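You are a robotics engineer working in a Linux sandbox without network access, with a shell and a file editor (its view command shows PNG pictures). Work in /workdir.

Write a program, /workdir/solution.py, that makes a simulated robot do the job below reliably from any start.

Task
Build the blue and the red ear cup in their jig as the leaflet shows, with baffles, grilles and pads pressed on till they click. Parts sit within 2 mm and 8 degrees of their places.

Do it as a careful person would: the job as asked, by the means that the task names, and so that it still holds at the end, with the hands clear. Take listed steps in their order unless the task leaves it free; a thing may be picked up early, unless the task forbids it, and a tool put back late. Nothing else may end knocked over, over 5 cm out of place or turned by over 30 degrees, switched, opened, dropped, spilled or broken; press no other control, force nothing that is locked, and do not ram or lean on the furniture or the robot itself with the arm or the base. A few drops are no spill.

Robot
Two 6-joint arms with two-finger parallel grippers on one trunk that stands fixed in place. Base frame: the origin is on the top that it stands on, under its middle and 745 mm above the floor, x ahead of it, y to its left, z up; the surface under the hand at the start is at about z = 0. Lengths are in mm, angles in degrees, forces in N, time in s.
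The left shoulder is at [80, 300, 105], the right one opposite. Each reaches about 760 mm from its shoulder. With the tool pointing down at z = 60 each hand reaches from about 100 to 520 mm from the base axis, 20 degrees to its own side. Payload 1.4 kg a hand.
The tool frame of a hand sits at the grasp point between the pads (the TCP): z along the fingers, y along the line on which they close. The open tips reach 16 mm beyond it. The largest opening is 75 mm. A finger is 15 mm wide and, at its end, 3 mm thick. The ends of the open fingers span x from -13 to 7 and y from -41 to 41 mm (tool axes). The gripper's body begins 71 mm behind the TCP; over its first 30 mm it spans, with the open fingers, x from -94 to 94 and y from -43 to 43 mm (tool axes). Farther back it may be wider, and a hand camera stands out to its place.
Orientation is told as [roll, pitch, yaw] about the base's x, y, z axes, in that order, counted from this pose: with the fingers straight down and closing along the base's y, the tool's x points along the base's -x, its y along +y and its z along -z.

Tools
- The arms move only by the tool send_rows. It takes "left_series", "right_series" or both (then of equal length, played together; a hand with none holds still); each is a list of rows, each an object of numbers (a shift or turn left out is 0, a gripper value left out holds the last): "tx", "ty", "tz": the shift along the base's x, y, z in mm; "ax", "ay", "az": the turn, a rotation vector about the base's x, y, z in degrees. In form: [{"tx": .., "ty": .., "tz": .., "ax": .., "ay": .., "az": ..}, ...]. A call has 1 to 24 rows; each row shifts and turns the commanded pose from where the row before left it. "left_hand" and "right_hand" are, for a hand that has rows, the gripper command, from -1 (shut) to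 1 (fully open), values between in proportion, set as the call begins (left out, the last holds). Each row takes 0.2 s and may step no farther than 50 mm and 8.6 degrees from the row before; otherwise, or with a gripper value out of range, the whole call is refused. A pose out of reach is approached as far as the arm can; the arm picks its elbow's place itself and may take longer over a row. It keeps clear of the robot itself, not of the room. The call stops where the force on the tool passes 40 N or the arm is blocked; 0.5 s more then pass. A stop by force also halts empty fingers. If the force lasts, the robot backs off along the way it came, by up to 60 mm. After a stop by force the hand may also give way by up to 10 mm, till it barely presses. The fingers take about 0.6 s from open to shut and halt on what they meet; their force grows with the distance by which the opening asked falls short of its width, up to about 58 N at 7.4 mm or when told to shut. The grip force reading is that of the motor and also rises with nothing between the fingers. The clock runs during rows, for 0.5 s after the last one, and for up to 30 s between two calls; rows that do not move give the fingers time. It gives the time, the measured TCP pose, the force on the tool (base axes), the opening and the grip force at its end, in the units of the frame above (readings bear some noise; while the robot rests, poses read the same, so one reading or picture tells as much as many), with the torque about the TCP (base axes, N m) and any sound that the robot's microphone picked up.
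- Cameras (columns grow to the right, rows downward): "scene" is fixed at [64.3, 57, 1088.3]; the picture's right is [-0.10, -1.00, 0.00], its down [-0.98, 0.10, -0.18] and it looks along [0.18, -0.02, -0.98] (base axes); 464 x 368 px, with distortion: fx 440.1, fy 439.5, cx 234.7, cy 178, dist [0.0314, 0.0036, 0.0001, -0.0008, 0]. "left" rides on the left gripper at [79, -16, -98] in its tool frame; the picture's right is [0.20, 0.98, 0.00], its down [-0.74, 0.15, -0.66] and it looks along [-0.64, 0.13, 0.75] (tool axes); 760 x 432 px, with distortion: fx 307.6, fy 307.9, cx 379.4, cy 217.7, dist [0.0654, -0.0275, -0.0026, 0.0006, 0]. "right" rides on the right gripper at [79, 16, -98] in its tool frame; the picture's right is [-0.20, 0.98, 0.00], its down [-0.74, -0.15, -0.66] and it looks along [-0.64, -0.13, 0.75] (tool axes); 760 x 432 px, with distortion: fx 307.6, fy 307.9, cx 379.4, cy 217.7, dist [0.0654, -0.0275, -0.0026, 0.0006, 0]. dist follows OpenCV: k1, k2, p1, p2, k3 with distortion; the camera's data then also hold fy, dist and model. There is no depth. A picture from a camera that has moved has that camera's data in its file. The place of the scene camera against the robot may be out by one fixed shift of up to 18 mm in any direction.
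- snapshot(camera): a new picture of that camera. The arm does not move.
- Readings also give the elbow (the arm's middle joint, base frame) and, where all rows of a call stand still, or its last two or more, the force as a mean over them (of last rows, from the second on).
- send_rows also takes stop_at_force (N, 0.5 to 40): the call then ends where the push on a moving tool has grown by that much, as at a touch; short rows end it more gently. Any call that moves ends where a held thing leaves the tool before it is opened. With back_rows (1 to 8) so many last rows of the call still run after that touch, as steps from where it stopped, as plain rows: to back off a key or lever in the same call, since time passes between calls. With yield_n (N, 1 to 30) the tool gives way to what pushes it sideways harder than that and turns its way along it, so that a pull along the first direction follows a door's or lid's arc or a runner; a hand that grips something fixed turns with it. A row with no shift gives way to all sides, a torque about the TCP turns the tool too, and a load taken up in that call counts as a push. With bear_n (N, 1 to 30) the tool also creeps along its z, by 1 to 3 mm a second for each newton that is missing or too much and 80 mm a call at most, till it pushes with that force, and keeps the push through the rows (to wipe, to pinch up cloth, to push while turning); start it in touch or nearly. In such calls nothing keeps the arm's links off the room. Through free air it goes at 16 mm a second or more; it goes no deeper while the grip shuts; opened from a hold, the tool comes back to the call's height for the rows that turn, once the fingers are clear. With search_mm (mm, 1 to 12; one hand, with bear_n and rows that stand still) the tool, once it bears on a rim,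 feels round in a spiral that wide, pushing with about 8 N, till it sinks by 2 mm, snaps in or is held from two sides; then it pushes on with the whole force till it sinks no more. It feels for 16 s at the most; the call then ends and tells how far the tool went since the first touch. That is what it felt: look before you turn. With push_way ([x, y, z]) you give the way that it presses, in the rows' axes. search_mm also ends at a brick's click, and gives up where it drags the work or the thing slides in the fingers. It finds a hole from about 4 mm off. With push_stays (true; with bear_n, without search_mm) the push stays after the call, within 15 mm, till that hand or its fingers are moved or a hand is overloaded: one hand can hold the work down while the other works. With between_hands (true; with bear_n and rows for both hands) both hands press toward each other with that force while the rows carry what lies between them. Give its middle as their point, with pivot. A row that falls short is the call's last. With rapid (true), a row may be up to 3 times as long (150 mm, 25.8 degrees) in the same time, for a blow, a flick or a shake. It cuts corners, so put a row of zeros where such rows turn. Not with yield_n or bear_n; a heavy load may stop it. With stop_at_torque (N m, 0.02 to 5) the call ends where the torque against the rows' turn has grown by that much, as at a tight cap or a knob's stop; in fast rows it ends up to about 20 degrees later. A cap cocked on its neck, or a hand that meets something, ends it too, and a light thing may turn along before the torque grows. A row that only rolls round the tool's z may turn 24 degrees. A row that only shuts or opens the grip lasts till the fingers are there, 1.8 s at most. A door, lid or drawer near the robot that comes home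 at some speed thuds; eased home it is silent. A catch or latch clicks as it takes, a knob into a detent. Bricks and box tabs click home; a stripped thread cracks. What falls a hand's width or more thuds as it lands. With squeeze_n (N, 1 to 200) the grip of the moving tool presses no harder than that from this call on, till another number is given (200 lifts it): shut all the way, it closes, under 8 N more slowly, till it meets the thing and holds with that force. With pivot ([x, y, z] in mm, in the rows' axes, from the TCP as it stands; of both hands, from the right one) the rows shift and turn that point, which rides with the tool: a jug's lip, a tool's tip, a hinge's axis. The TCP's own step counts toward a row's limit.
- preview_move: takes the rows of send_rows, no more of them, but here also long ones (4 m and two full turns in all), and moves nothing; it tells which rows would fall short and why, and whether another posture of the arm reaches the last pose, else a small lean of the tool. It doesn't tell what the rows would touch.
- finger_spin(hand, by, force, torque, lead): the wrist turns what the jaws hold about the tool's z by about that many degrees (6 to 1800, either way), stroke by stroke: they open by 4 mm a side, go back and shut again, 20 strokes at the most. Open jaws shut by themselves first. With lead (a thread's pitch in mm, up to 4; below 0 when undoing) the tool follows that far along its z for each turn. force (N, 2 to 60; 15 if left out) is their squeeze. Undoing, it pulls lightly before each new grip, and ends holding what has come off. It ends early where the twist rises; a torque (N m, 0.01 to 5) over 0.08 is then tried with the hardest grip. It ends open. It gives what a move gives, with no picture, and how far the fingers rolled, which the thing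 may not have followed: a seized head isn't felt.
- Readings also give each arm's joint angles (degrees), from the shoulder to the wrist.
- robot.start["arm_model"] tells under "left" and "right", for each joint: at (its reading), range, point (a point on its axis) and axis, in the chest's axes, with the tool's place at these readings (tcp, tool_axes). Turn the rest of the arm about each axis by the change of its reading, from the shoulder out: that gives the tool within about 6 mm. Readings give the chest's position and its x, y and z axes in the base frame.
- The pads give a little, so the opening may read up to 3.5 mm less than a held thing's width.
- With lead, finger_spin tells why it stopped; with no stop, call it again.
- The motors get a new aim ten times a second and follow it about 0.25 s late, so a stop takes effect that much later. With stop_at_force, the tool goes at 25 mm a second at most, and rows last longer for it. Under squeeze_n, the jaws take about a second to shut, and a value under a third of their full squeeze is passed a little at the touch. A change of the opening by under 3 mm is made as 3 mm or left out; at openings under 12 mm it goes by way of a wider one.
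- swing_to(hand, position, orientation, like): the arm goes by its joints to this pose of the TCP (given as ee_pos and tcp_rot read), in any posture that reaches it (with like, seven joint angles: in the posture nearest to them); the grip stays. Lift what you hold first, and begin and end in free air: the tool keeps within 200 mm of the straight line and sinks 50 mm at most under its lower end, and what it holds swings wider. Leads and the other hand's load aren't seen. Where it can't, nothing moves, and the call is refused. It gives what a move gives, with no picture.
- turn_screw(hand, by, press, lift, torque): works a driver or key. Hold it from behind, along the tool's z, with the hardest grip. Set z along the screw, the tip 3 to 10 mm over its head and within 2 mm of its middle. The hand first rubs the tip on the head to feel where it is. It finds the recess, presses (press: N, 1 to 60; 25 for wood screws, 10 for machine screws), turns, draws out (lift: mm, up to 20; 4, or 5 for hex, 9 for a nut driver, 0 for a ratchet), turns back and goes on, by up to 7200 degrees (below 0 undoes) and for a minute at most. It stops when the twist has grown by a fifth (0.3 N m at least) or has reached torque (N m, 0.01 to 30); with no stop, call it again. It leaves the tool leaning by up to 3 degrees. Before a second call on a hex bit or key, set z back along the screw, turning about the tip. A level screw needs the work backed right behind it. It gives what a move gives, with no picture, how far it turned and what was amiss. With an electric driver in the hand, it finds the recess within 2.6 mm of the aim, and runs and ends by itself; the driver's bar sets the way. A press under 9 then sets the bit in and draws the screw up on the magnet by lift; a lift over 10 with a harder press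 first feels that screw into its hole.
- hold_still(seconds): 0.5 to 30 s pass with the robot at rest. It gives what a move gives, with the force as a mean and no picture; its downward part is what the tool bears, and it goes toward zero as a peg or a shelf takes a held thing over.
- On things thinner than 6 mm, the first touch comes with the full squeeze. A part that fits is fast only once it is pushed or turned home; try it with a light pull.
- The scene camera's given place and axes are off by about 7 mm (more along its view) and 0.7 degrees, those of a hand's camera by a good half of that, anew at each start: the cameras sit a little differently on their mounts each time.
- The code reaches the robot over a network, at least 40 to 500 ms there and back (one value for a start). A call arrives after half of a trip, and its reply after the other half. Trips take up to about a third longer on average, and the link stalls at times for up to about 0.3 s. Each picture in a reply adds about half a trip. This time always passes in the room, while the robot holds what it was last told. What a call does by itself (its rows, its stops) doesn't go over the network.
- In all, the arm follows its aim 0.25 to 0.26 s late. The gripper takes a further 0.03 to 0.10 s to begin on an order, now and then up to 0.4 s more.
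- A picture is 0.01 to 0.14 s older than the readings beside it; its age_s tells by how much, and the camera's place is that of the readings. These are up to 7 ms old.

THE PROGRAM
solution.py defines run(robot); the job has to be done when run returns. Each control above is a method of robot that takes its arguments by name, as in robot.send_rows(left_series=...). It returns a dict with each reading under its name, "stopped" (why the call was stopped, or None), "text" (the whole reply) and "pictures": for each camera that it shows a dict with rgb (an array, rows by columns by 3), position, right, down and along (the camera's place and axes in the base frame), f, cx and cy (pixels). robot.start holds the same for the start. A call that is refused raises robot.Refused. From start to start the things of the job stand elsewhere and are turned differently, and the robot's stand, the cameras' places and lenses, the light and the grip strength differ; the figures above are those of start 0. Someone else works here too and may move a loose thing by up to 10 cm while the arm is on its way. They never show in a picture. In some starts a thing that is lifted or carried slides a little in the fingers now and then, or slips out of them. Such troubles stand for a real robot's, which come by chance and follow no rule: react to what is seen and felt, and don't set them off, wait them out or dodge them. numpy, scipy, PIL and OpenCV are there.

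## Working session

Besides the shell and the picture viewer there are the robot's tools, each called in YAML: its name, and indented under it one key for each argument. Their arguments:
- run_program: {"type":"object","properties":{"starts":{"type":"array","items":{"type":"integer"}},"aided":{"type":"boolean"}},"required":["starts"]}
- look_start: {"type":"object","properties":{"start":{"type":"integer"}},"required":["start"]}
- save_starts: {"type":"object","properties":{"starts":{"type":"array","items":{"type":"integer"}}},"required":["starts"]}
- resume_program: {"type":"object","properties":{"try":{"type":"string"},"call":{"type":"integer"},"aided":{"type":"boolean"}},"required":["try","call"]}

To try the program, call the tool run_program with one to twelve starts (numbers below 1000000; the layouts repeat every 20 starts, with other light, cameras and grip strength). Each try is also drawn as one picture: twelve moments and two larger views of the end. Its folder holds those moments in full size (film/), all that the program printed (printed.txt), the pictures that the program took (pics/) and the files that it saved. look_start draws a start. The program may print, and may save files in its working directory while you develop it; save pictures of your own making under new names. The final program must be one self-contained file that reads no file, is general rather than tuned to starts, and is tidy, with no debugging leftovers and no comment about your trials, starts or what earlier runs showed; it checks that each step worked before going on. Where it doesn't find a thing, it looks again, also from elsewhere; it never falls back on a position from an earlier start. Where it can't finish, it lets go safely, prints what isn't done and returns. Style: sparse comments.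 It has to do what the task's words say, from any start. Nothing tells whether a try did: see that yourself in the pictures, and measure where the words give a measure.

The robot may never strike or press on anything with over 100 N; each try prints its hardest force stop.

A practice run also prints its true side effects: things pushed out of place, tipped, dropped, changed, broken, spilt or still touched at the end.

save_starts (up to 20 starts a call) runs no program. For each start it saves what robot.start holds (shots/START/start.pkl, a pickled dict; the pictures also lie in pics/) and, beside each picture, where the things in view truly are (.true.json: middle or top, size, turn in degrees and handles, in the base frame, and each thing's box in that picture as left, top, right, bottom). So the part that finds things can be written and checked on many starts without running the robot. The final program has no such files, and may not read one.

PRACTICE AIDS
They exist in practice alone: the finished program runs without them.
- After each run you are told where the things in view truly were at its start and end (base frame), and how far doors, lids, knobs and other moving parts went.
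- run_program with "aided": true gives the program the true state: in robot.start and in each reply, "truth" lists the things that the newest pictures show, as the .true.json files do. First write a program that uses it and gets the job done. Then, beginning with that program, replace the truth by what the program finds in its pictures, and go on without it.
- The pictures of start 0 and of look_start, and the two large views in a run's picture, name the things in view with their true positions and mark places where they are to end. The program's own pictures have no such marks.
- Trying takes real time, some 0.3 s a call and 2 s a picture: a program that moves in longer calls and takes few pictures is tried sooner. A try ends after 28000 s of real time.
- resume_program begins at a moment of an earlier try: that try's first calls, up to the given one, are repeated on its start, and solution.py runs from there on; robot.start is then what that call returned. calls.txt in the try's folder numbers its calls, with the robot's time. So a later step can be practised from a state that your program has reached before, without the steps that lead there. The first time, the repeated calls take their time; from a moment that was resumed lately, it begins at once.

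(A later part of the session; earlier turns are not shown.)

```bash
cd /workdir; cat src/h_grasp.py src/j_main.py
```

```text
# ---------------------------------------------------------------- choosing grasps

# Width of the gripped wall, height of the fingertips on the part, squeeze, and the lean that suits the cup.
GRIPS = {"shell": (56, 10, 20, 4), "lens": (18, 3.0, 30, 17), "board": (9, 7.8, 30, 4), "baffle": (56, 1.1, 20, 4),
         "driver": (40, 6.2, 30, 4), "grille": (45, -0.5, 30, 4), "pad": (58, 2, 6, 4)}
# Height of each part's underside over the jig's plate, in the order of the leaflet.
SEATS = {"shell": 0.6, "lens": 0.2, "board": 6.3, "baffle": 20.9, "driver": 21.9, "grille": 28.9, "pad": 28.9}
# Heights over its seat: at which a part meets the rim that guides it, at which it may be let go, and the most at which it then rests.
MOUTHS = {"shell": (4.0, 1.8, 1.0), "lens": (2.9, 1.5, 1.0), "board": (4.9, 2.4, 1.0), "baffle": (3.9, 2.7, 2.4),
          "driver": (7.0, 5.0, 1.0), "grille": (4.7, 3.4, 2.4), "pad": (7.5, 4.8, 4.6)}
LEANS = (-30, -22, -14, -6, 0, 4, 9, 13, 17, 22, 28, 34, 40)
LET_GO = 6.0
NEST_ROOM = 45.0
# What is left to do for a lens that is let go at a tilt: up to 108 degrees it falls on its side, beyond that on its face.
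TILT_COSTS = ([0, 20, 45, 55, 60, 108, 112, 172, 177], [0, 1, 5, 8, 12, 12, 50, 50, 35])


class Hold:
    """A way to hold a part: the tool's pose in the part's frame."""

    def __init__(self, kind, azimuth, lean, rise=0.0):
        self.azimuth, self.lean, self.rise = azimuth, lean, rise
        self.width, tips = GRIPS[kind][:2]
        if kind == "board" and azimuth % 180:
            self.width = 13
        R, slant = hand_axes(azimuth, lean), (lean + 90) % 180 - 90
        along = 3.5 * np.clip(slant / 25, -1, 1)
        anchor, corner = [along, 0, TIP], (6.3 - abs(along)) * abs(np.sin(np.radians(slant)))
        if abs(lean) < 50:
            height = tips + rise + corner
        elif abs(lean) > 130:
            height = SHAPES[kind].height - 1.5 - rise - corner
        else:
            anchor, height = [0, 0, TIP - 5 + rise], SHAPES[kind].height * 0.64
        self.tool = frame(R, Z * height - R @ anchor)


def way_out(tool):
    """The steepest way up that keeps the fingers in their planes."""
    return unit(Z - tool[2, 1] * tool[:3, 1])


def hand_cost(bench, tool, gap, part, width=None):
    """How tight it is for the hand to come down to this pose, and to shut to this width; infinite where there is no room."""
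    ground, tips, body = bench.ground, apply(tool, finger_skin(gap)), apply(tool, hand_skin(gap))
    swept = np.vstack([tips] + [apply(tool, finger_skin(less)) for less in np.arange(width or gap, gap, 4)])
    if np.min(swept[:, 2] - ground.at(ground.fixed, swept)) < 0.7 or not bench.bulk_clears(body, [part], True):
        return np.inf
    room = bench.room_at(np.vstack([swept] + [tips + way_out(tool) * up for up in (4, 9, 15)]), [part])
    if room < 1.0:
        return np.inf
    beside = tips[:, None] + ring(3, 0, 4)
    on_step = np.mean(beside[..., 2] < ground.at(ground.fixed, beside))
    on_post = np.mean(ground.at(ground.unknown, beside) & (beside[..., 2] < POST_TOP + 1))
    return 6 / min(room, 10) - 0.6 + 3 * ramp(on_step, 0, 0.02) + 4 * ramp(on_post, 0, 0.05) + 5 * (not bench.bulk_clears(body, [part]))


def robot_cost(bench, arm, tool, gap=0.0):
    """Infinite unless the robot lets the hand come down to this pose, with some millimetres to spare."""
    if room_from_robot(bench, arm, tool) > 160:
        return 0.0
    arm.widen(gap)
    angles, inward = bench.reach(arm, tool)[0], unit((arm.foot - tool[:3, 3]) * [1, 1, 0])
    above = bench.raised(arm, angles, 100)
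    for spare, cost in ((3, np.inf), (9, 3.0)):
        aims = [arm.angles + t * (above - arm.angles) for t in (0.25, 0.5, 0.75, 1)]
        for up in np.linspace(40, 0, 4):
            over = arm.nearest(shifted(tool, way_out(tool) * up + spare * inward), angles)
            aims += [over + [side, 0, 0, 0, 0, 0] + arm.lead[k] * [0, 1, 1, 1, 0, 0] for side, k in ((1, 0), (1, 1), (-1, 1), (-1, 0))]
        if not arm.allowed(aims):
            return cost
    return 0.0


def room_from_robot(bench, arm, tool):
    hand = apply(tool, [[0, 0, 0], [79, 0, -104], [-94, 0, -85]])[:, :2]
    return min(np.linalg.norm(hand - place[:2], axis=1).min() for place in (arm.foot, bench.other(arm).foot, 0 * Z))


def posture_cost(bench, arm, tool, rise=25):
    """How awkward this pose is for the arm; infinite where it, or the pose so far over it, is out of reach."""
    apart = room_from_robot(bench, arm, tool)
    angles, margin = bench.reach(arm, tool) if apart > 70 else (None, 0)
    if margin < 2.5 or bench.reach(arm, shifted(tool, rise * Z), angles)[1] < 2.5 or not bench.bulk_clears(arm_skin(arm, angles)):
        return np.inf
    return (6 / margin + 0.6 * (angles[5] / 90) ** 2 + 3 * ramp(angles[2], 135, 165) + 3 * ramp(-angles[2], -50, -25)
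            + 3 * ramp(-apart, -150, -70))


def lean_cost(tool):
    lean, roll = np.degrees(np.arcsin(np.clip([-tool[2, 0], tool[2, 1]], -1, 1)))
    if tool[2, 2] > -0.7 or not -35 < lean < 42 or abs(roll) > 32:
        return np.inf
    return ((lean - 3) / 24) ** 2 + (roll / 14) ** 2


def cheapest(options, *stages):
    """The best of these (cost, option) pairs; each stage adds a cost, and is asked only where that may matter."""
    heap = [(cost, i, 0, cost, option) for i, (cost, option) in enumerate(options) if cost < np.inf]
    heapq.heapify(heap)
    while heap:
        _, i, done, cost, option = heapq.heappop(heap)
        if done == len(stages):
            return cost, option
        cost += stages[done](option)
        if cost < np.inf:
            heapq.heappush(heap, (cost - 0.1 * (done + 1), i, done + 1, cost, option))
    return np.inf, None


def headings(arm, place, step=20):
    out = place - arm.foot
    return [(twist, np.degrees(np.arctan2(out[1], out[0])) + twist) for twist in range(-100, 101, step)]


def failure_cost(bench, part, arm, tool):
    """What speaks against a pose, from the attempts that failed there."""
    steps = [step_between(pose, tool) for kind, other, pose in bench.failed if other is arm and kind == part.kind]
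    return sum(1 + 2 * (np.linalg.norm(step[3:]) < 25) for step in steps if np.linalg.norm(step[:2]) < 25)


def righting_cost(bench, arm, part, pose):
    """For a lens that falls on its side from this pose: how hard it will be to take it so that it can be stood up."""
    if abs(pose[2, 2]) > 0.5:
        return 0.0
    centre = frame(p=Z * part.shape.height / 2)
    R = turn_onto(pose[:3, 2], pose[:3, 2] * [1, 1, 0]) @ pose[:3, :3]
    fallen = frame(R, np.r_[(pose @ centre)[:2, 3], part.shape.radius]) @ inverse(centre)
    holds = [Hold(part.kind, np.degrees(np.arctan2(R[2, 1], R[2, 0])) + side, lean) for side in (0, 180) for lean in (56, -50)]
    return min(20, cheapest([(0, fallen @ hold.tool) for hold in holds], lean_cost, lambda tool: posture_cost(bench, arm, tool),
                            lambda tool: hand_cost(bench, tool, holds[0].width + 14, part))[0])


def way_down(bench, arm, part, hold, poses):
    """The cheapest of these (cost, pose of the part) for letting go of it with this hold."""
    return cheapest([(cost + lean_cost(pose @ hold.tool) + failure_cost(bench, part, arm, pose @ hold.tool), pose) for cost, pose in poses],
                    lambda pose: hand_cost(bench, pose @ hold.tool, hold.width + LET_GO, part),
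                    lambda pose: posture_cost(bench, arm, pose @ hold.tool, 45 if part.kind in ("lens", "board") else 30),
                    lambda pose: righting_cost(bench, arm, part, pose),
                    lambda pose: robot_cost(bench, arm, pose @ hold.tool, hold.width + LET_GO))


def seat_poses(arm, part, hold, seat):
    seat, distance = shifted(seat, MOUTHS[part.kind][1] * Z), arm.distance_to(seat[:3, 3])
    cost = ((hold.lean - GRIPS[part.kind][3]) / 11) ** 2 + 6 * ramp(distance, 410, 510)
    if abs(hold.lean) > 41 or distance > 510:
        return []
    if part.kind == "board":
        return [(cost, seat @ frame(turn(Z * yaw))) for yaw in (90, -90)]
    return [(cost + abs(twist) / 400, frame(turn(Z * (heading - hold.azimuth)), seat[:3, 3]))
            for twist, heading in headings(arm, seat[:3, 3])]


def free_spots(bench, part, arms):
    """Places on the bare mat that these arms reach well, with their costs."""
    ground, radius = bench.ground, part.shape.radius
    places = ground.cells * [1, 1, 0]
    room = distance_transform_edt(~ground.unknown & (ground.fixed == 0)) * CELL
    for other in bench.parts:
        if other is not part:
            room = np.minimum(room, np.linalg.norm((places - other.middle)[..., :2], axis=-1) - other.shape.radius)
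    cost = np.where(room > radius + 8, 3 * ramp(radius + 30 - room, 0, 22), np.inf)
    if part.tilt > 60:
        cost += 8 * ramp(-room, -120, -20)
    for arm in arms:
        cost += ((np.linalg.norm(places - arm.foot, axis=-1) - 310) / 120) ** 4 + 3 * ramp(-places[..., 0], -150, -90)
    for middle in NEST_Y.values():
        cost[np.linalg.norm((places - apply(bench.jig, middle * Y))[..., :2], axis=-1) < NEST_ROOM + radius + 8] = np.inf
    spots = []
    while len(spots) < 5 and cost.min() < 25:
        index = np.unravel_index(np.argmin(cost), cost.shape)
        spots.append((cost[index], places[index]))
        cost[np.linalg.norm(places - places[index], axis=-1) < 45] = np.inf
    return spots


def lowest_of(pose, part, tool, width):
    """The lowest point of a part and the fingers that hold it, the tool given in its frame."""
    return apply(pose, np.vstack([part.shape.rims[:, :3], apply(tool, finger_skin(width + LET_GO))]))[:, 2].min()


def spot_poses(arm, part, hold, spots, most_tilt):
    """Ways to set a part down: as nearly upright as the hand can lean, or else upside down."""
    poses, turned_over = [], (hold.lean + 360) % 360 - 180
    for lean in {np.clip(hold.lean, *ends) for ends in ((-34, 41), (-22, 30))} | {np.clip(turned_over, -34, 41)}:
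        lying = Part(part.kind, None, frame(hand_axes(0, lean) @ hold.tool[:3, :3].T))
        if lying.tilt < most_tilt:
            lying.pose[:3, 3] = Z - np.r_[lying.middle[:2], lowest_of(lying.pose, part, hold.tool, hold.width)]
            poses += [(cost + abs(twist) / 400 + np.interp(lying.tilt, *TILT_COSTS), frame(turn(Z * heading), spot) @ lying.pose)
                      for cost, spot in spots for twist, heading in headings(arm, spot, 33)]
    return poses


class Move:
    """A plan to carry a part: with which arm and hold, how wide to open, and where to put it."""

    def __init__(self, arm, hold, tool):
        self.arm, self.hold, self.tool = arm, hold, tool
        self.opening = self.goal = None


def holds_of(part):
    if part.kind == "board":
        azimuths = range(0, 360, 90)
    else:
        up = part.pose[2, :3]
        azimuths = np.arange(0, 360, 15) + (np.degrees(np.arctan2(up[1], up[0])) if part.tilt > 5 else 0)
    leans = LEANS + (tuple(range(50, 181, 6)) + tuple(range(-50, -181, -6)) if part.kind == "lens" else ())
    rises = (0, 1.8) if part.kind in ("baffle", "grille") else (0, 1.9, 3.8)
    return [Hold(part.kind, azimuth, lean, rise) for lean in leans for azimuth in azimuths for rise in rises]


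def plan_move(bench, part, goals):
    """The cost and the plan of the best way to take a part to one of goals(arm, hold)."""
    moves, downs = [], {}
    arms = [arm for arm in bench.arms if arm.distance_to(part.middle) < 660]
    lying = shifted(part.pose, np.clip(-bench.ground.gap_under(part), 0, 3.5) * Z)
    for hold in holds_of(part):
        tool = lying @ hold.tool
        moves += [(lean_cost(tool) + 0.8 * hold.rise + failure_cost(bench, part, arm, tool), Move(arm, hold, tool)) for arm in arms]

    def putting(move):
        arm, hold = move.arm, move.hold
        key = (arm, hold.lean, hold.rise, hold.azimuth * (part.kind == "board"))
        if key not in downs:
            downs[key] = way_down(bench, arm, part, hold, goals(arm, hold)) + (hold,)
        cost, goal, first = downs[key]
        if goal is not None:
            move.goal = goal @ first.tool @ inverse(hold.tool)
        return cost

    def room(move):
        width = move.hold.width
        cost, move.opening = cheapest([(0, width + 14), (0.8, width + 9), (2.5, width + 5)],
                                      lambda gap: hand_cost(bench, move.tool, gap, part, width))
        return cost

    return cheapest(moves, lambda move: posture_cost(bench, move.arm, move.tool), room, putting,
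                    lambda move: robot_cost(bench, move.arm, move.tool, move.opening))


# ---------------------------------------------------------------- the job

def needed(bench):
    """The (kind, colour) pairs of the parts that are not known yet."""
    wanted = [(kind, colour if kind in ("shell", "baffle") else None) for kind in SEATS for colour in NEST_Y]
    for part in bench.parts + bench.covered:
        wanted.remove((part.kind, part.colour))
    return wanted


def take_stock(bench, pictures, middle=None):
    """Looks for the unknown parts in these pictures, about a place or on the whole top."""
    half = np.array([150, 150]) if middle is not None else np.array([335, TABLE_HALF])
    middle = middle[:2] if middle is not None else np.array([385, bench.jig[1, 3]])
    found = find_parts(needed(bench), pictures, bench.ground, bench.parts, middle - half, middle + half)
    for part in found:
        bench.ground.account_for(part)
        part.sought = pictures is not bench.pictures
        trace("found", part.kind, part.colour, part.middle.round(1), round(part.tilt), round(part.agreement, 2))  # DEV
    bench.parts += found


def look_about(bench, arm, place):
    """Pictures of a place from several sides."""
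    out = place - arm.foot
    distance, bearing = np.hypot(*out[:2]), np.degrees(np.arctan2(out[1], out[0])) * arm.sign
    lean = float(np.clip((distance - 330) / 9, 0, 25))
    taken = []
    for twist, height in ((0, 150), (60, 130), (-60, 130)):
        if bench.visit(arm, np.clip(distance, 200, 400), bearing, height, twist * (1 - lean / 40), lean, gap=0):
            taken.append(arm.look())
    return taken


def look_again(bench):
    pictures = []
    for arm in bench.arms:
        bench.park(bench.other(arm))
        pictures += look_round(bench, arm)
    take_stock(bench, pictures)


def search(bench, kind, colour):
    """Looks for lost parts where they were last seen, and for a missing one all over the top."""
    while bench.lost:
        place = bench.lost.pop()
        arm = nearest_arm(bench, place)
        bench.park(bench.other(arm))
        take_stock(bench, look_about(bench, arm, place), place)
    if not loose(bench, kind, colour):
        look_again(bench)
    if not loose(bench, kind, colour):
        raise Trouble("no %s was found for the %s cup" % (kind, colour))


def loose(bench, kind, colour):
    """The loose parts that would do: first one that lies in the cup, then those on its side."""
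    return sorted((p for p in bench.parts if p.kind == kind and p.colour in (None, colour) and not p.cup),
                  key=lambda p: (not near_seat(bench, p, colour), -p.middle[1] * NEST_Y[colour]))


def nearest_arm(bench, place):
    return min(bench.arms, key=lambda arm: arm.distance_to(place))


def plan_aside(bench, part, taker=None):
    """The best move of a part to a free place from which the taker can get it."""
    spots = {arm: free_spots(bench, part, [arm, taker or arm]) for arm in bench.arms}
    return plan_move(bench, part, lambda arm, hold: spot_poses(arm, part, hold, spots[arm], part.tilt + 4))


def move_aside(bench, part, move):
    trace("plan aside", part.kind, part.middle.round(), move and (move.arm.side, move.hold.azimuth, move.hold.lean, move.goal[:3, 3].round()))  # DEV
    if move is None:
        raise lose(bench, part)
    take(bench, part, move)
    part.shunts += 1
    if not carry(bench, move.arm, move.goal):
        raise Trouble("there is no clear way to a free place")
    set_down(bench, move.arm, move.goal)


def free_hand(bench, arm):
    """Puts down what the hand still holds: on a free place, or else where it is."""
    part, hold = arm.held, Hold(arm.held.kind, 0, 0)
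    hold.tool, hold.width = inverse(arm.in_hand), arm.width
    hold.lean = np.degrees(np.arctan2(-hold.tool[2, 0], -hold.tool[2, 2]))
    poses = spot_poses(arm, part, hold, free_spots(bench, part, [arm]), 181)
    for _ in range(3):
        goal = way_down(bench, arm, part, hold, poses)[1]
        if goal is not None and carry(bench, arm, goal):
            return set_down(bench, arm, goal)
        poses = [(cost, pose) for cost, pose in poses if pose is not goal]
    for _ in range(3):
        if arm.sink(40):
            break
    let_go(arm, 35)


def advance(bench, kind, colour):
    """Makes one move toward having this kind of part in the cup."""
    search(bench, kind, colour)
    seat, part = seat_of(bench, colour, kind), loose(bench, kind, colour)[0]
    arm = nearest_arm(bench, seat[:3, 3])
    for other in bench.parts:
        if not other.cup and other is not part and np.linalg.norm((other.middle - seat[:3, 3])[:2]) < NEST_ROOM + other.shape.radius:
            return move_aside(bench, other, plan_aside(bench, other)[1])
    if near_seat(bench, part, colour) and (part.clicked or not part.checked):
        bench.park(bench.other(arm))
        if hand_over(bench, arm, colour, arm.heading):
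            return send_home(bench, arm, part, colour, False)
    cost, move = plan_move(bench, part, lambda arm, hold: seat_poses(arm, part, hold, seat))
    trace("plan", kind, colour, part.middle.round(), round(cost, 1), move and (move.arm.side, move.hold.azimuth, move.hold.lean))  # DEV
    if cost > 6:
        cost_aside, aside = plan_aside(bench, part, arm)
        if cost_aside + 4 + 5 * part.shunts < cost:
            return move_aside(bench, part, aside)
    if move is None:
        other = min((p for p in beside(bench, part) if not p.cup), default=part, key=lambda p: np.linalg.norm(p.middle - part.middle))
        return move_aside(bench, other, None if other is part else plan_aside(bench, other)[1])
    take(bench, part, move)
    snaps = move.arm.snaps
    bench.failed.append((kind, move.arm, move.goal @ move.hold.tool))
    Insertion(bench, move.arm, colour, move.goal[:3, :3]).run()
    part.clicked = kind in CLICKING and move.arm.snaps > snaps
    if move.arm.distance_to(seat[:3, 3]) < 420:
        send_home(bench, move.arm, part, colour, True)
    else:
        bench.park(move.arm)


def clear_hands(bench):
    """Takes the hands up and empties them."""
    for arm in bench.arms:
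        if arm.held:
            arm.held.pose = arm.pose @ arm.in_hand
            arm.fingers(0, rest=5)
            if arm.gap < 1.5:
                lose(bench, arm.held)
                arm.held = None
            elif not gripping(arm):
                arm.width = arm.gap + 1.5
        if arm.pose[2, 3] < 70:
            arm.move(shifted(arm.pose, (75 - arm.pose[2, 3]) * Z), pace=8, rest=2)
        if arm.held:
            free_hand(bench, arm)


def survey(bench):
    for arm in bench.arms:
        if arm.pose[0, 3] > 330:
            arm.move(shifted(arm.pose, [-130, 0, 35]))
    for arm in bench.arms:
        if not arm.calibrated:
            bench.park(bench.other(arm))
            get_bearings(bench, arm)
            bench.pictures += look_round(bench, arm)
            arm.calibrated = True
    bench.ground = Ground(bench.jig, bench.pictures)
    take_stock(bench, bench.pictures)
    if needed(bench):
        look_again(bench)


def persist(bench, attempts, step, done):
    """Repeats a step till its aim is reached, clearing the hands after each mishap."""
    troubled = False
    for _ in range(attempts):
        if done():
            break
        try:
            if troubled:
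                clear_hands(bench)
            troubled = False
            step()
        except (Trouble, bench.robot.Refused) as trouble:
            print("Trying again:", trouble)
            trace("TROUBLE", trouble)  # DEV
            troubled = True
    return done()


def withdraw(bench):
    clear_hands(bench)
    for arm in bench.arms:
        bench.park(arm)


def run(robot):
    bench = Bench(robot)
    trace("bench", bench)  # DEV
    steps = [(kind, colour) for kind in SEATS for colour in NEST_Y]
    if persist(bench, 3, lambda: survey(bench), lambda: bool(bench.parts)):
        while steps and persist(bench, 14, lambda: advance(bench, *steps[0]),
                                lambda: steps[0] in [(p.kind, p.cup) for p in bench.parts + bench.covered]):
            steps.pop(0)
    persist(bench, 3, lambda: withdraw(bench), lambda: all(arm.parked is arm.angles and not arm.held for arm in bench.arms))
    print("Not done: " + ", ".join("%s %s" % step[::-1] for step in steps) if steps else "Both cups are built.")
```

```bash
cd /workdir; cat src/e_parts.py src/g_survey.py
```

```text
# ---------------------------------------------------------------- the parts

MATERIALS = [None, "tint", "white", "green", "gold", "black", "grey", "mirror", "pale"]


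def likeness(material, colour):
    """How well white-balanced colours suit a material, from 0 to 1."""
    total = colour.sum(-1) + 15
    r, g, b = np.moveaxis(colour, -1, 0) / total
    if material == "light":
        return np.log(total + 15)
    if material == "mirror":
        return np.full(total.shape, 0.7)
    if material == "blue":
        return ramp(b - r, 0.08, 0.22) * ramp(b - g, 0.0, 0.08)
    if material == "red":
        return ramp(r - g, 0.15, 0.3)
    if material == "gold":
        return ramp(g - b, 0.08, 0.14) * ramp(r - g, -0.02, 0.02) * ramp(g - r, -0.25, -0.18)
    if material == "green":
        return ramp(g - r, 0.08, 0.16) * ramp(g - b, 0.135, 0.19)
    if material == "mat":
        return ramp(g - r, 0.05, 0.1) * ramp(g - b, 0.02, 0.06)
    if material == "wood":
        return ramp(g - b, 0.03, 0.05) * (r > g) * (r - g < 0.07) * (g - b < 0.11) * ramp(total, 170, 230)
    if material == "snow":
        return likeness("white", colour) * (1 - likeness("wood", colour))
    neutral = 1 - ramp(np.ptp([r, g, b], axis=0), 0.07, 0.17)
    if material == "pale":
        return np.maximum(neutral * ramp(total, -60, 220), 0.7 * ramp(np.maximum(r, b) - g, 0.02, 0.06))
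    if material == "black":
        return neutral * (1 - ramp(total, 170, 300))
    return neutral * (1 if material == "shaded" else ramp(total, 110, 220))


class Shape:
    """A turned part. Its profile runs round the solid part, outward along the bottom: (r, z, material, sharp)."""

    CELL = 0.1

    def __init__(self, profile, block=None):
        self.corners = np.array([p[:2] for p in profile], float)
        self.radius, self.height = self.corners[:, 0].max(), max(self.corners[:, 1].max(), block[2][1] if block else 0)
        self.faces = np.roll(self.corners, -1, 0) - self.corners
        self.normals = unit(self.faces[:, ::-1] * [1, -1])
        self.block = block
        cells = np.stack(np.meshgrid(np.arange(0, self.radius + 1, self.CELL), np.arange(-1, self.height + 1, self.CELL)), -1)
        offsets = cells[:, :, None] - self.corners
        along = np.clip(np.sum(offsets * self.faces, -1) / np.sum(self.faces ** 2, -1), 0, 1)
        nearest = np.argmin(np.linalg.norm(offsets - along[..., None] * self.faces, axis=-1), -1)
        solid = np.zeros(cells.shape[:2], np.uint8)
        cv2.fillPoly(solid, [np.int32((self.corners + [0, 1]) / self.CELL)], 1)
        self.section = solid * np.uint8([MATERIALS.index(p[2]) for p in profile])[nearest]
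        self.distances = self.CELL * cv2.distanceTransform(np.pad(1 - solid, ((120, 120), (0, 120)), constant_values=1), cv2.DIST_L2, 5)
        rims = []
        for i, (r, z, _, sharp) in enumerate(profile):
            if r > 0 and sharp >= 0:
                out = ring(1, 0, int(np.clip(2.4 * r, 20, 60)))
                sides = [out * n[0] + Z * n[1] for n in self.normals[[i - 1, i]]]
                rims.append(np.c_[out * r + Z * z, np.cross(Z, out), *sides, np.full(len(out), sharp)])
        if block:
            rims += list(self.block_rims())
        self.rims = np.vstack(rims)

    def block_rims(self):
        long, short, (low, high), wall = self.block
        for inset, way in ((0, 1), (wall, -1)):
            corners = np.array([[1, 1, 0], [-1, 1, 0], [-1, -1, 0], [1, -1, 0], [1, 1, 0]]) * [long - inset, short - inset, 0]
            for a, b in zip(corners, corners[1:]):
                out = np.cross(unit(b - a), Z)
                edges = [(a + high * Z, b + high * Z, Z, way * out, 1)]
                if way > 0:
                    edges += [(a + low * Z, b + low * Z, Z, out, 1), (b + low * Z, b + high * Z, out, unit(b - a), 0)]
                for first, last, one, other, sharp in edges:
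                    points, ways = spread([first, last], [int(np.linalg.norm(last - first) / 1.6)], 0.1)
                    yield np.c_[points, ways, np.tile(np.r_[one, other, sharp], (len(points), 1))]

    def material_at(self, points):
        x, y, z = np.moveaxis(points, -1, 0)
        rows, columns = self.section.shape
        found = self.section[np.clip((z + 1) / self.CELL + 0.5, 0, rows - 1).astype(int),
                             np.minimum(np.hypot(x, y) / self.CELL + 0.5, columns - 1).astype(int)]
        if self.block:
            long, short, (low, high), _ = self.block
            found[(np.abs(x) < long) & (np.abs(y) < short) & (z > low) & (z < high)] = MATERIALS.index("white")
        return found

    def distance(self, points):
        """How far points lie from the part, up to about 12 mm."""
        x, y, z = np.moveaxis(points, -1, 0)
        rows, columns = self.distances.shape
        found = self.distances[np.clip((z + 13) / self.CELL + 0.5, 0, rows - 1).astype(int),
                               np.minimum(np.hypot(x, y) / self.CELL + 0.5, columns - 1).astype(int)]
        if self.block:
            long, short, (low, high), _ = self.block
            found = np.minimum(found, np.linalg.norm(np.maximum(
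                np.abs(points - Z * (low + high) / 2) - [long, short, (high - low) / 2], 0), axis=-1))
        return found

    def cast(self, eye, points):
        """The material that rays from the eye through these points meet, and how far before the points."""
        rays = unit(points - eye)
        size = np.hypot(self.radius, self.height / 2)
        lengths = (rays @ (Z * self.height / 2 - eye))[:, None] + np.arange(-size, size, 0.6)
        met = self.material_at(np.float32(eye) + np.float32(rays)[:, None] * np.float32(lengths)[..., None])
        first = np.arange(len(rays)), np.argmax(met > 0, 1)
        return met[first], np.where(met[first] > 0, np.linalg.norm(points - eye, axis=1) - lengths[first], -np.inf)

    def edges(self, eye):
        """Points and directions of the edges seen from the eye, with the material on either side."""
        points, ways, one, other, sharp = np.split(self.rims, [3, 6, 9, 12], 1)
        facing = [np.sum((eye - points) * n, 1) > 0 for n in (one, other)]
        chosen = (facing[0] != facing[1]) | (facing[0] & (sharp[:, 0] > 0))
        points, ways = [points[chosen]], [ways[chosen]]
        for corner, face, (out, up) in zip(self.corners, self.faces, self.normals):
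            cosine = (out * corner[0] - up * (eye[2] - corner[1])) / (out * np.hypot(*eye[:2]) + 1e-9)
            if abs(cosine) < 1 and out > 0.2:
                count = int(np.linalg.norm(face) / 1.5)
                for side in (1, -1):
                    R = turn(Z * np.degrees(np.arctan2(eye[1], eye[0]) + side * np.arccos(cosine)))[:, ::2]
                    points.append((corner + (np.arange(count)[:, None] + 0.5) / max(count, 1) * face) @ R.T)
                    ways.append(np.tile(R @ unit(face), (count, 1)))
        points, ways = np.vstack(points), np.vstack(ways)
        across = unit(np.cross(ways, points - eye))
        materials, before = self.cast(eye, np.vstack([points - 0.4 * across, points + 0.4 * across]))
        seen = before.reshape(2, -1).max(0) < 5
        return points[seen], across[seen], materials.reshape(2, -1).T[seen]


def profile_of(material, *corners):
    return [(c[0], c[1], c[3] if len(c) > 3 else material, c[2] if len(c) > 2 else 0) for c in corners]


SHAPES = {
    "shell": Shape(profile_of("tint", (6.25, 0), (23.3, 0, 1), (26.3, 4.9), (27.4, 7.6), (28, 17), (28, 24.2, 1), (25.2, 24.2, 1),
                              (25.2, 16), (24.4, 8), (22.1, 2.5), (6.25, 2.5))),
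    "lens": Shape(profile_of("white", (0, 0), (4.9, 0, 1), (5.8, 1), (5.8, 3), (9.1, 3, 1, "pale"), (9.1, 11, 1), (3.7, 11, 1),
                             (2.8, 10.1, 1), (2.8, 5), (0, 5))),
    "board": Shape(profile_of("green", (0, 0, 0, "white"), (1.5, 0, 0, "white"), (2.5, 1.2, 0, "white"), (2.5, 4.9, -1), (15, 4.9),
                              (15, 6), (0, 6)), block=(6.7, 4.7, (6.0, 14.0), 1.4)),
    "baffle": Shape(profile_of("tint", (10.4, 0), (23.8, 0), (25, 1), (25, 3.9, -1), (28, 3.9), (28, 8), (10.4, 8, 1))),
    "driver": Shape(profile_of("black", (0, 0), (10, 0), (10, 7, -1), (20, 7), (20, 11.5), (18.3, 12.1, 1, "gold"), (0, 12.1))),
    "grille": Shape(profile_of("grey", (20.9, 0, 0, "mirror"), (22.5, 0, 0, "mirror"), (22.5, 6.8, 1), (21.9, 7.5), (0, 7.5), (0, 6.3), (20.9, 6.3, -1))),
    "pad": Shape(profile_of("black", (22.5, 0), (28.2, 0), (29, 3.8), (29, 10), (28.1, 12.2), (26.1, 14.8), (21.8, 17), (18.7, 15.7),
                            (15.7, 12.4), (15.4, 8.2), (22.5, 7.5, -1))),
}
CLOSED_CUP = Shape(profile_of("tint", (0, 0), (23.3, 0), (26.3, 4.9), (27.4, 7.6), (28, 17), (28, 28.3, 1), (10.4, 28.3, 1), (10.4, 20), (0, 20)))


class Part:
    def __init__(self, kind, colour, pose):
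        self.kind, self.colour, self.pose, self.shape = kind, colour, pose, SHAPES[kind]
        self.agreement, self.cup = 0.0, None
        self.clicked = self.checked = self.sought = False
        self.shunts = 0

    @property
    def middle(self):
        return apply(self.pose, Z * self.shape.height / 2)

    @property
    def lowest(self):
        return apply(self.pose, self.shape.rims[:, :3])[:, 2].min()

    @property
    def tilt(self):
        return angle_between(self.pose[:3, 2], Z)

    def suits(self, materials, colours):
        fits = np.ones(colours.shape[:-1], np.float32)
        for code in np.unique(materials[materials > 0]):
            name = self.colour if MATERIALS[code] == "tint" else MATERIALS[code]
            seen = colours[materials == code]
            at_least = 0.6 * likeness("shaded", seen) if name in ("white", "grey") else 0.3 * (self.kind in ("driver", "shell"))
            fits[materials == code] = at_least + (1 - at_least) * likeness(name, seen)
        return fits

    def hides(self, picture, points):
        to_part = inverse(self.pose)
        return self.shape.cast(apply(to_part, picture.pose[:3, 3]), apply(to_part, points))[1] > 1

    def match(self, picture, pose, reach, others=()):
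        """Finds the part's edges in a picture: points, pixels per mm of their shift, misses in pixels, quality."""
        points, across, materials = self.shape.edges(apply(inverse(pose), picture.pose[:3, 3]))
        world, across = apply(pose, points), across @ pose[:3, :3].T
        pixels = picture.project(world)
        shown = picture.shows(pixels)
        for other in others:
            shown[shown] = ~other.hides(picture, world[shown])
        if shown.sum() < 8:
            return np.zeros((0, 8))
        points, world, across, materials, pixels = (a[shown] for a in (points, world, across, materials, pixels))
        ways = unit(picture.project(world + 0.1 * np.cross(across, unit(world - picture.pose[:3, 3]))) - pixels)
        shift = (picture.project(world + 0.1 * across) - pixels) * 10
        normals = ways[:, ::-1] * [-1, 1]
        scale = np.sum(normals * shift, 1)
        normals *= np.sign(scale)[:, None]
        steps, colour, change = picture.across_edges(pixels, normals, reach, self.kind == "grille")
        trust = 1
        for side, way in ((0, 1), (1, -1)):
            beside, own = np.roll(colour, 3 * way, 1), materials[:, side]
            unlike = 1 - 0.7 * self.suits(materials[:, 1 - side], beside)
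            trust = trust * (0.03 + np.where(own[:, None] > 0, self.suits(own, beside), unlike))
        strength = np.linalg.norm(change, axis=-1) / np.sqrt(colour.sum(-1) + 60)
        offset, strength = best_edges(steps, strength, trust)
        return np.c_[points, across * np.abs(scale)[:, None] @ pose[:3, :3], -offset, ramp(strength, 0.08, 0.4)]

    def fit(self, pictures, reaches, leeway, others=(), slack=1.0):
        """Fits the pose to the edges in these pictures, each of which may be out by about the slack."""
        guess, count = self.pose, len(pictures)
        stiffness = np.diag(1 / np.r_[leeway, [slack] * 3 * count] ** 2)
        self.shifts = np.zeros((count, 3))
        for reach in reaches:
            rows, edges = [], []
            for i, picture in enumerate(pictures):
                found = self.match(picture, shifted(self.pose, self.shifts[i]), max(reach * picture.scale_at(self.middle), 1.6), others)
                slopes = found[:, 3:6] @ self.pose[:3, :3].T
                levers = apply(self.pose, found[:, :3]) - self.middle
                rows.append(np.c_[slopes, np.radians(np.cross(levers, slopes)), np.kron(np.eye(count)[i], slopes)])
                edges.append(found[:, 6:])
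            J, (miss, quality) = np.vstack(rows), np.vstack(edges).T
            if len(miss) < 20:
                self.agreement = 0.0
                return self
            scale = np.maximum(reach / 2.5 * np.linalg.norm(J[:, :3], axis=1), 0.6)
            centre = frame(p=Z * self.shape.height / 2)
            away = np.r_[step_between(guess @ centre, self.pose @ centre), self.shifts.ravel()]
            change = np.zeros(len(away))
            for _ in range(4):
                weight = quality / (1 + ((miss + J @ change) / scale) ** 2) ** 2 / (2 * scale) ** 2
                information = J.T @ (J * weight[:, None]) + stiffness
                change = -np.linalg.solve(information, J.T @ (weight * miss) + stiffness @ away)
            self.pose = nudged(self.pose @ centre, change[:6]) @ inverse(centre)
            self.shifts += change[6:].reshape(-1, 3)
        self.agreement = np.mean(quality * (np.abs(miss + J @ change) < 0.9))
        return self


# ---------------------------------------------------------------- getting about

AROUND = unit(np.array([[x, y, z] for x in (-1, 0, 1) for y in (-1, 0, 1) for z in (-1, 0, 1) if x or y or z], float))
FINGER_SKIN = np.array([[x, y, z] for z in (16, 13, 9, 4, -3, -11.5, -20, -30, -43)
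                        for x in np.linspace(-6.5 - 0.874 * (16 - z), 6, 5)
                        for y in (0, np.interp(-z, [-16, 11.5, 43], [2.8, 7.6, 20.6]))])
HAND_SKIN = np.vstack([[[x, y, z] for x in (-94, -70, -46, -23, 0) for y in (-44, -22, 0, 22, 44) for z in (-71, -100)],
                       ring(44, -130, 12) - 44 * X, [79, 0, -104] + AROUND * [28, 44, 28]])


def finger_skin(gap):
    return np.vstack([finger_points(FINGER_SKIN, gap, side) for side in (1, -1)])


def hand_skin(gap):
    return np.vstack([HAND_SKIN, [[x, side * (gap / 2 + 27), -72] for x in (-94, -70, -46, -23, 4) for side in (1, -1)]])


def arm_skin(arm, angles):
    """Points on the wrist and the links."""
    pivots = arm.chain(angles)[2]
    balls = [(pivots[5], 42), (pivots[4], 55), (pivots[3], 50), (pivots[2], 50)]
    balls += [(pivots[2] + t * (pivots[3] - pivots[2]), 40) for t in (0.25, 0.5, 0.75)]
    return np.vstack([middle + radius * AROUND for middle, radius in balls])


class Bench:
    """The two arms, what is known about the things before them, and ways that keep clear of them."""

    def __init__(self, robot):
        self.robot = robot
        self.arms = [Arm(robot, side) for side in ("left", "right")]
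        self.jig = None
        self.ground = Ground(frame(p=(245, 0, JIG_TOP)), doubt=135)
        self.pictures, self.parts, self.covered, self.lost, self.failed = [], [], [], [], []

    def other(self, arm):
        return self.arms[1 - self.arms.index(arm)]

    def room_at(self, points, leave_out=()):
        """The least distance of these points from the parts."""
        room = 12.0
        low, high = points.min(0) - 45, points.max(0) + 45
        for part in self.parts:
            if part not in leave_out and np.all(part.pose[:3, 3] > low) and np.all(part.pose[:3, 3] < high):
                room = min(room, part.shape.distance(apply(inverse(part.pose), points)).min())
        return room

    def bulk_clears(self, points, leave_out=(), narrowly=False):
        heights = self.ground.at(self.ground.snug if narrowly else self.ground.padded, points)
        return np.all(points[:, 2] > heights + 8) and self.room_at(points, leave_out) > 6

    def posture_clears(self, arm, angles, gap, room):
        tool, held = arm.pose_at(angles), [arm.held] if arm.held else []
        bulk = np.vstack([apply(tool, hand_skin(gap)), arm_skin(arm, angles)])
        tips = [finger_skin(gap)] + [apply(arm.in_hand, part.shape.rims[::3, :3]) for part in held]
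        other = self.other(arm)
        near = np.linalg.norm(bulk[:, None] - apply(other.pose, [[0, 0, -20], [-40, 0, -100], [70, 0, -100], [-70, 0, -170]]), axis=-1)
        tips = apply(tool, np.vstack(tips))
        return (near.min() > 80 and self.bulk_clears(bulk, held) and self.room_at(tips, held) > room
                and np.all(tips[:, 2] > np.maximum(self.ground.at(self.ground.padded, tips) + room, 3 * room)))

    def raised(self, arm, angles, by):
        """A posture about so much higher, and drawn in a little."""
        start = arm.pose_at(angles)
        return arm.nearest(shifted(start, by * (Z - 0.15 * unit((start[:3, 3] - arm.foot) * [1, 1, 0]))), angles)

    def route(self, arm, angles, gap):
        """The lowest way by the joints to a posture that keeps clear of everything, or None."""
        heights = [arm.chain(a)[0][2, 3] for a in (arm.angles, angles)]
        lowest = max(70, min(heights))
        for level in [lowest] + [z for z in (85, 100, 120, 150, 200) if z > lowest + 8]:
            ends = [self.raised(arm, a, level - z) if level > z + 3 else a for a, z in zip((arm.angles, angles), heights)]
            across = arm.sweep(*ends)
            fine = ends[0] + np.linspace(0, 1, 2 * len(across) + 1)[1:-1, None] * (ends[1] - ends[0])
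            if all(self.posture_clears(arm, a, gap, 11) for a in fine):
                path = (arm.sweep(arm.angles, ends[0]) if ends[0] is not arm.angles else []) + across
                path += arm.sweep(ends[1], angles) if ends[1] is not angles else []
                if arm.allowed(arm.aims_for(path)[0]):
                    return path
        return None

    def reach(self, arm, target, like=None):
        """Joint angles for a pose and their distance from the joints' ends."""
        if like is None:
            out = target[:3, 3] - arm.foot
            bearing = np.degrees(np.arctan2(out[1], out[0]))
            twist = (np.degrees(np.arctan2(-target[0, 1], target[1, 1])) - bearing + 180) % 360 - 180
            if abs(twist) > 135 or np.hypot(*out[:2]) > 680:
                return arm.angles, -99.0
            like = np.array([bearing * arm.axes[0, 2], 35, 85, 55, 90, twist * np.sign(arm.axes[5, 2])])
        return arm.solve(target, like)

    def go(self, arm, target, gap=None):
        """Takes the hand to a pose over the top; False if there is no clear way."""
        if any(each.unsure for each in self.arms):
            for each in self.arms:
                each.regain()
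        arm.local = np.eye(4)
        angles, margin = self.reach(arm, target)
        widest, path = max(arm.gap, gap or 0), None
        if margin > 1.5 and self.posture_clears(arm, angles, widest, 0):
            arm.widen(widest)
            path = self.route(arm, angles, widest)
        if path:
            arm.run(path, gap=gap, rest=2)
        trace("go", arm.side, target[:3, 3].round(), margin, path and len(path))  # DEV
        return bool(path)

    def visit(self, arm, distance, bearing, height, twist, lean, gap=None):
        """Goes to a place given from the arm's foot, or as near to it as there is room."""
        for back in range(4):
            inward = max(bearing, 0) * back / 3
            way = turn(Z * (bearing - inward) * arm.sign)
            target = frame(way @ turn(-Y * (lean + 4 * back)) @ hand_axes(min(twist + inward, 90) * arm.sign),
                           arm.foot + way @ [max(distance - 18 * back, 190), 0, height])
            if self.go(arm, target, gap):
                return True
        return False

    def park(self, arm):
        if arm.parked is not arm.angles and self.visit(arm, *PARKING):
            arm.parked = arm.angles


# Places to look from, for the left arm: distance and bearing from its foot, height, the hand's turn, its lean.
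OVERVIEW = [(300, -25, 185, -10, 10), (250, -50, 175, 0, 6), (290, -35, 170, -35, 6), (330, -15, 165, -50, 8)]
ROUND = [(260, -40, 150, -85, 0), (200, -65, 150, -10, 0), (190, -25, 150, 0, 0), (190, 15, 150, 0, 0),
         (200, 55, 150, 0, 0), (270, 40, 150, 75, 0), (330, 30, 165, 0, 8), (350, 0, 165, 0, 10),
         (350, -25, 165, 20, 10), (350, -45, 165, 25, 10), (300, 5, 150, -80, 0), (300, -10, 150, 80, 0)]
PARKING = (210, 35, 140, 0, 0)
# Views of the jig for the calibration: the hand's offset along its heading, height, turn and lean.
JIG_VIEWS = [(30, 110, 0, 0), (40, 130, 50, 4), (-20, 90, 10, 22), (40, 130, -50, 4), (30, 150, -15, 18), (10, 85, 80, 0)]


def view_jig(bench, picture, rough):
    """Measures the jig in a picture, for the calibration."""
    if rough:
        score, guess = spot_jig(picture)
        if score < 0.015:
            return None
        pose, information, count, share = fit_jig(picture, guess, (12, 8, 5, 3, 2, 2), [20, 20, 20, 5, 5, 5])
    else:
        pose, information, count, share = fit_jig(picture, bench.jig, (8, 5, 3, 2, 2), [5, 5, 5, 1.5, 1.5, 1.5])
    trace("jig", picture.arm.side, rough and round(score, 3), count, round(share, 2), pose[:3, 3].round(1), turn_of(pose[:3, :3]).round(1))  # DEV
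    if count < 90 or share < 0.45:
        return None
    picture.jig_view = (inverse(picture.pose) @ pose, information)
    return pose


def get_bearings(bench, arm):
    """Finds the fingers and the jig with this arm's camera and calibrates the arm."""
    taken = [arm.look() for station in OVERVIEW if bench.visit(arm, *station, gap=FULL_GAP)]
    find_camera_mount(arm, taken)
    for picture in taken:
        picture.update()
    found = [view_jig(bench, picture, True) for picture in taken]
    for station in ROUND[:3] + ROUND[7:]:
        if all(pose is None for pose in found) and bench.visit(arm, *station, gap=0):
            taken.append(arm.look())
            found.append(view_jig(bench, taken[-1], True))
    found = [pose for pose in found if pose is not None]
    if not found:
        raise Trouble("the jig was not found")
    if bench.jig is None:
        bench.jig = frame(turn(Z * turn_of(found[0][:3, :3])[2]), np.r_[found[0][:2, 3], JIG_TOP])
    bench.pictures += taken
    bench.jig = calibrate(bench.arms, bench.pictures, bench.jig)
    bench.ground = Ground(bench.jig, doubt=10)
    out = bench.jig[:3, 3] - arm.foot
    bearing = np.degrees(np.arctan2(out[1], out[0])) * arm.sign
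    for ahead, height, twist, lean in JIG_VIEWS:
        place = out + turn(Z * (bearing + twist) * arm.sign) @ (ahead * X)
        if bench.visit(arm, min(np.hypot(*place[:2]), 400), np.degrees(np.arctan2(place[1], place[0])) * arm.sign,
                       height, twist, lean, gap=0):
            picture = arm.look()
            bench.pictures.append(picture)
            if view_jig(bench, picture, False) is None:
                view_jig(bench, picture, True)
            bench.jig = calibrate(bench.arms, bench.pictures, bench.jig)
    balance_colours(arm, [p for p in bench.pictures if p.arm is arm and p.jig_view is not None], bench.jig)


def look_round(bench, arm):
    taken = [arm.look() for station in ROUND if bench.visit(arm, *station, gap=0)]
    bench.park(arm)
    return taken
```

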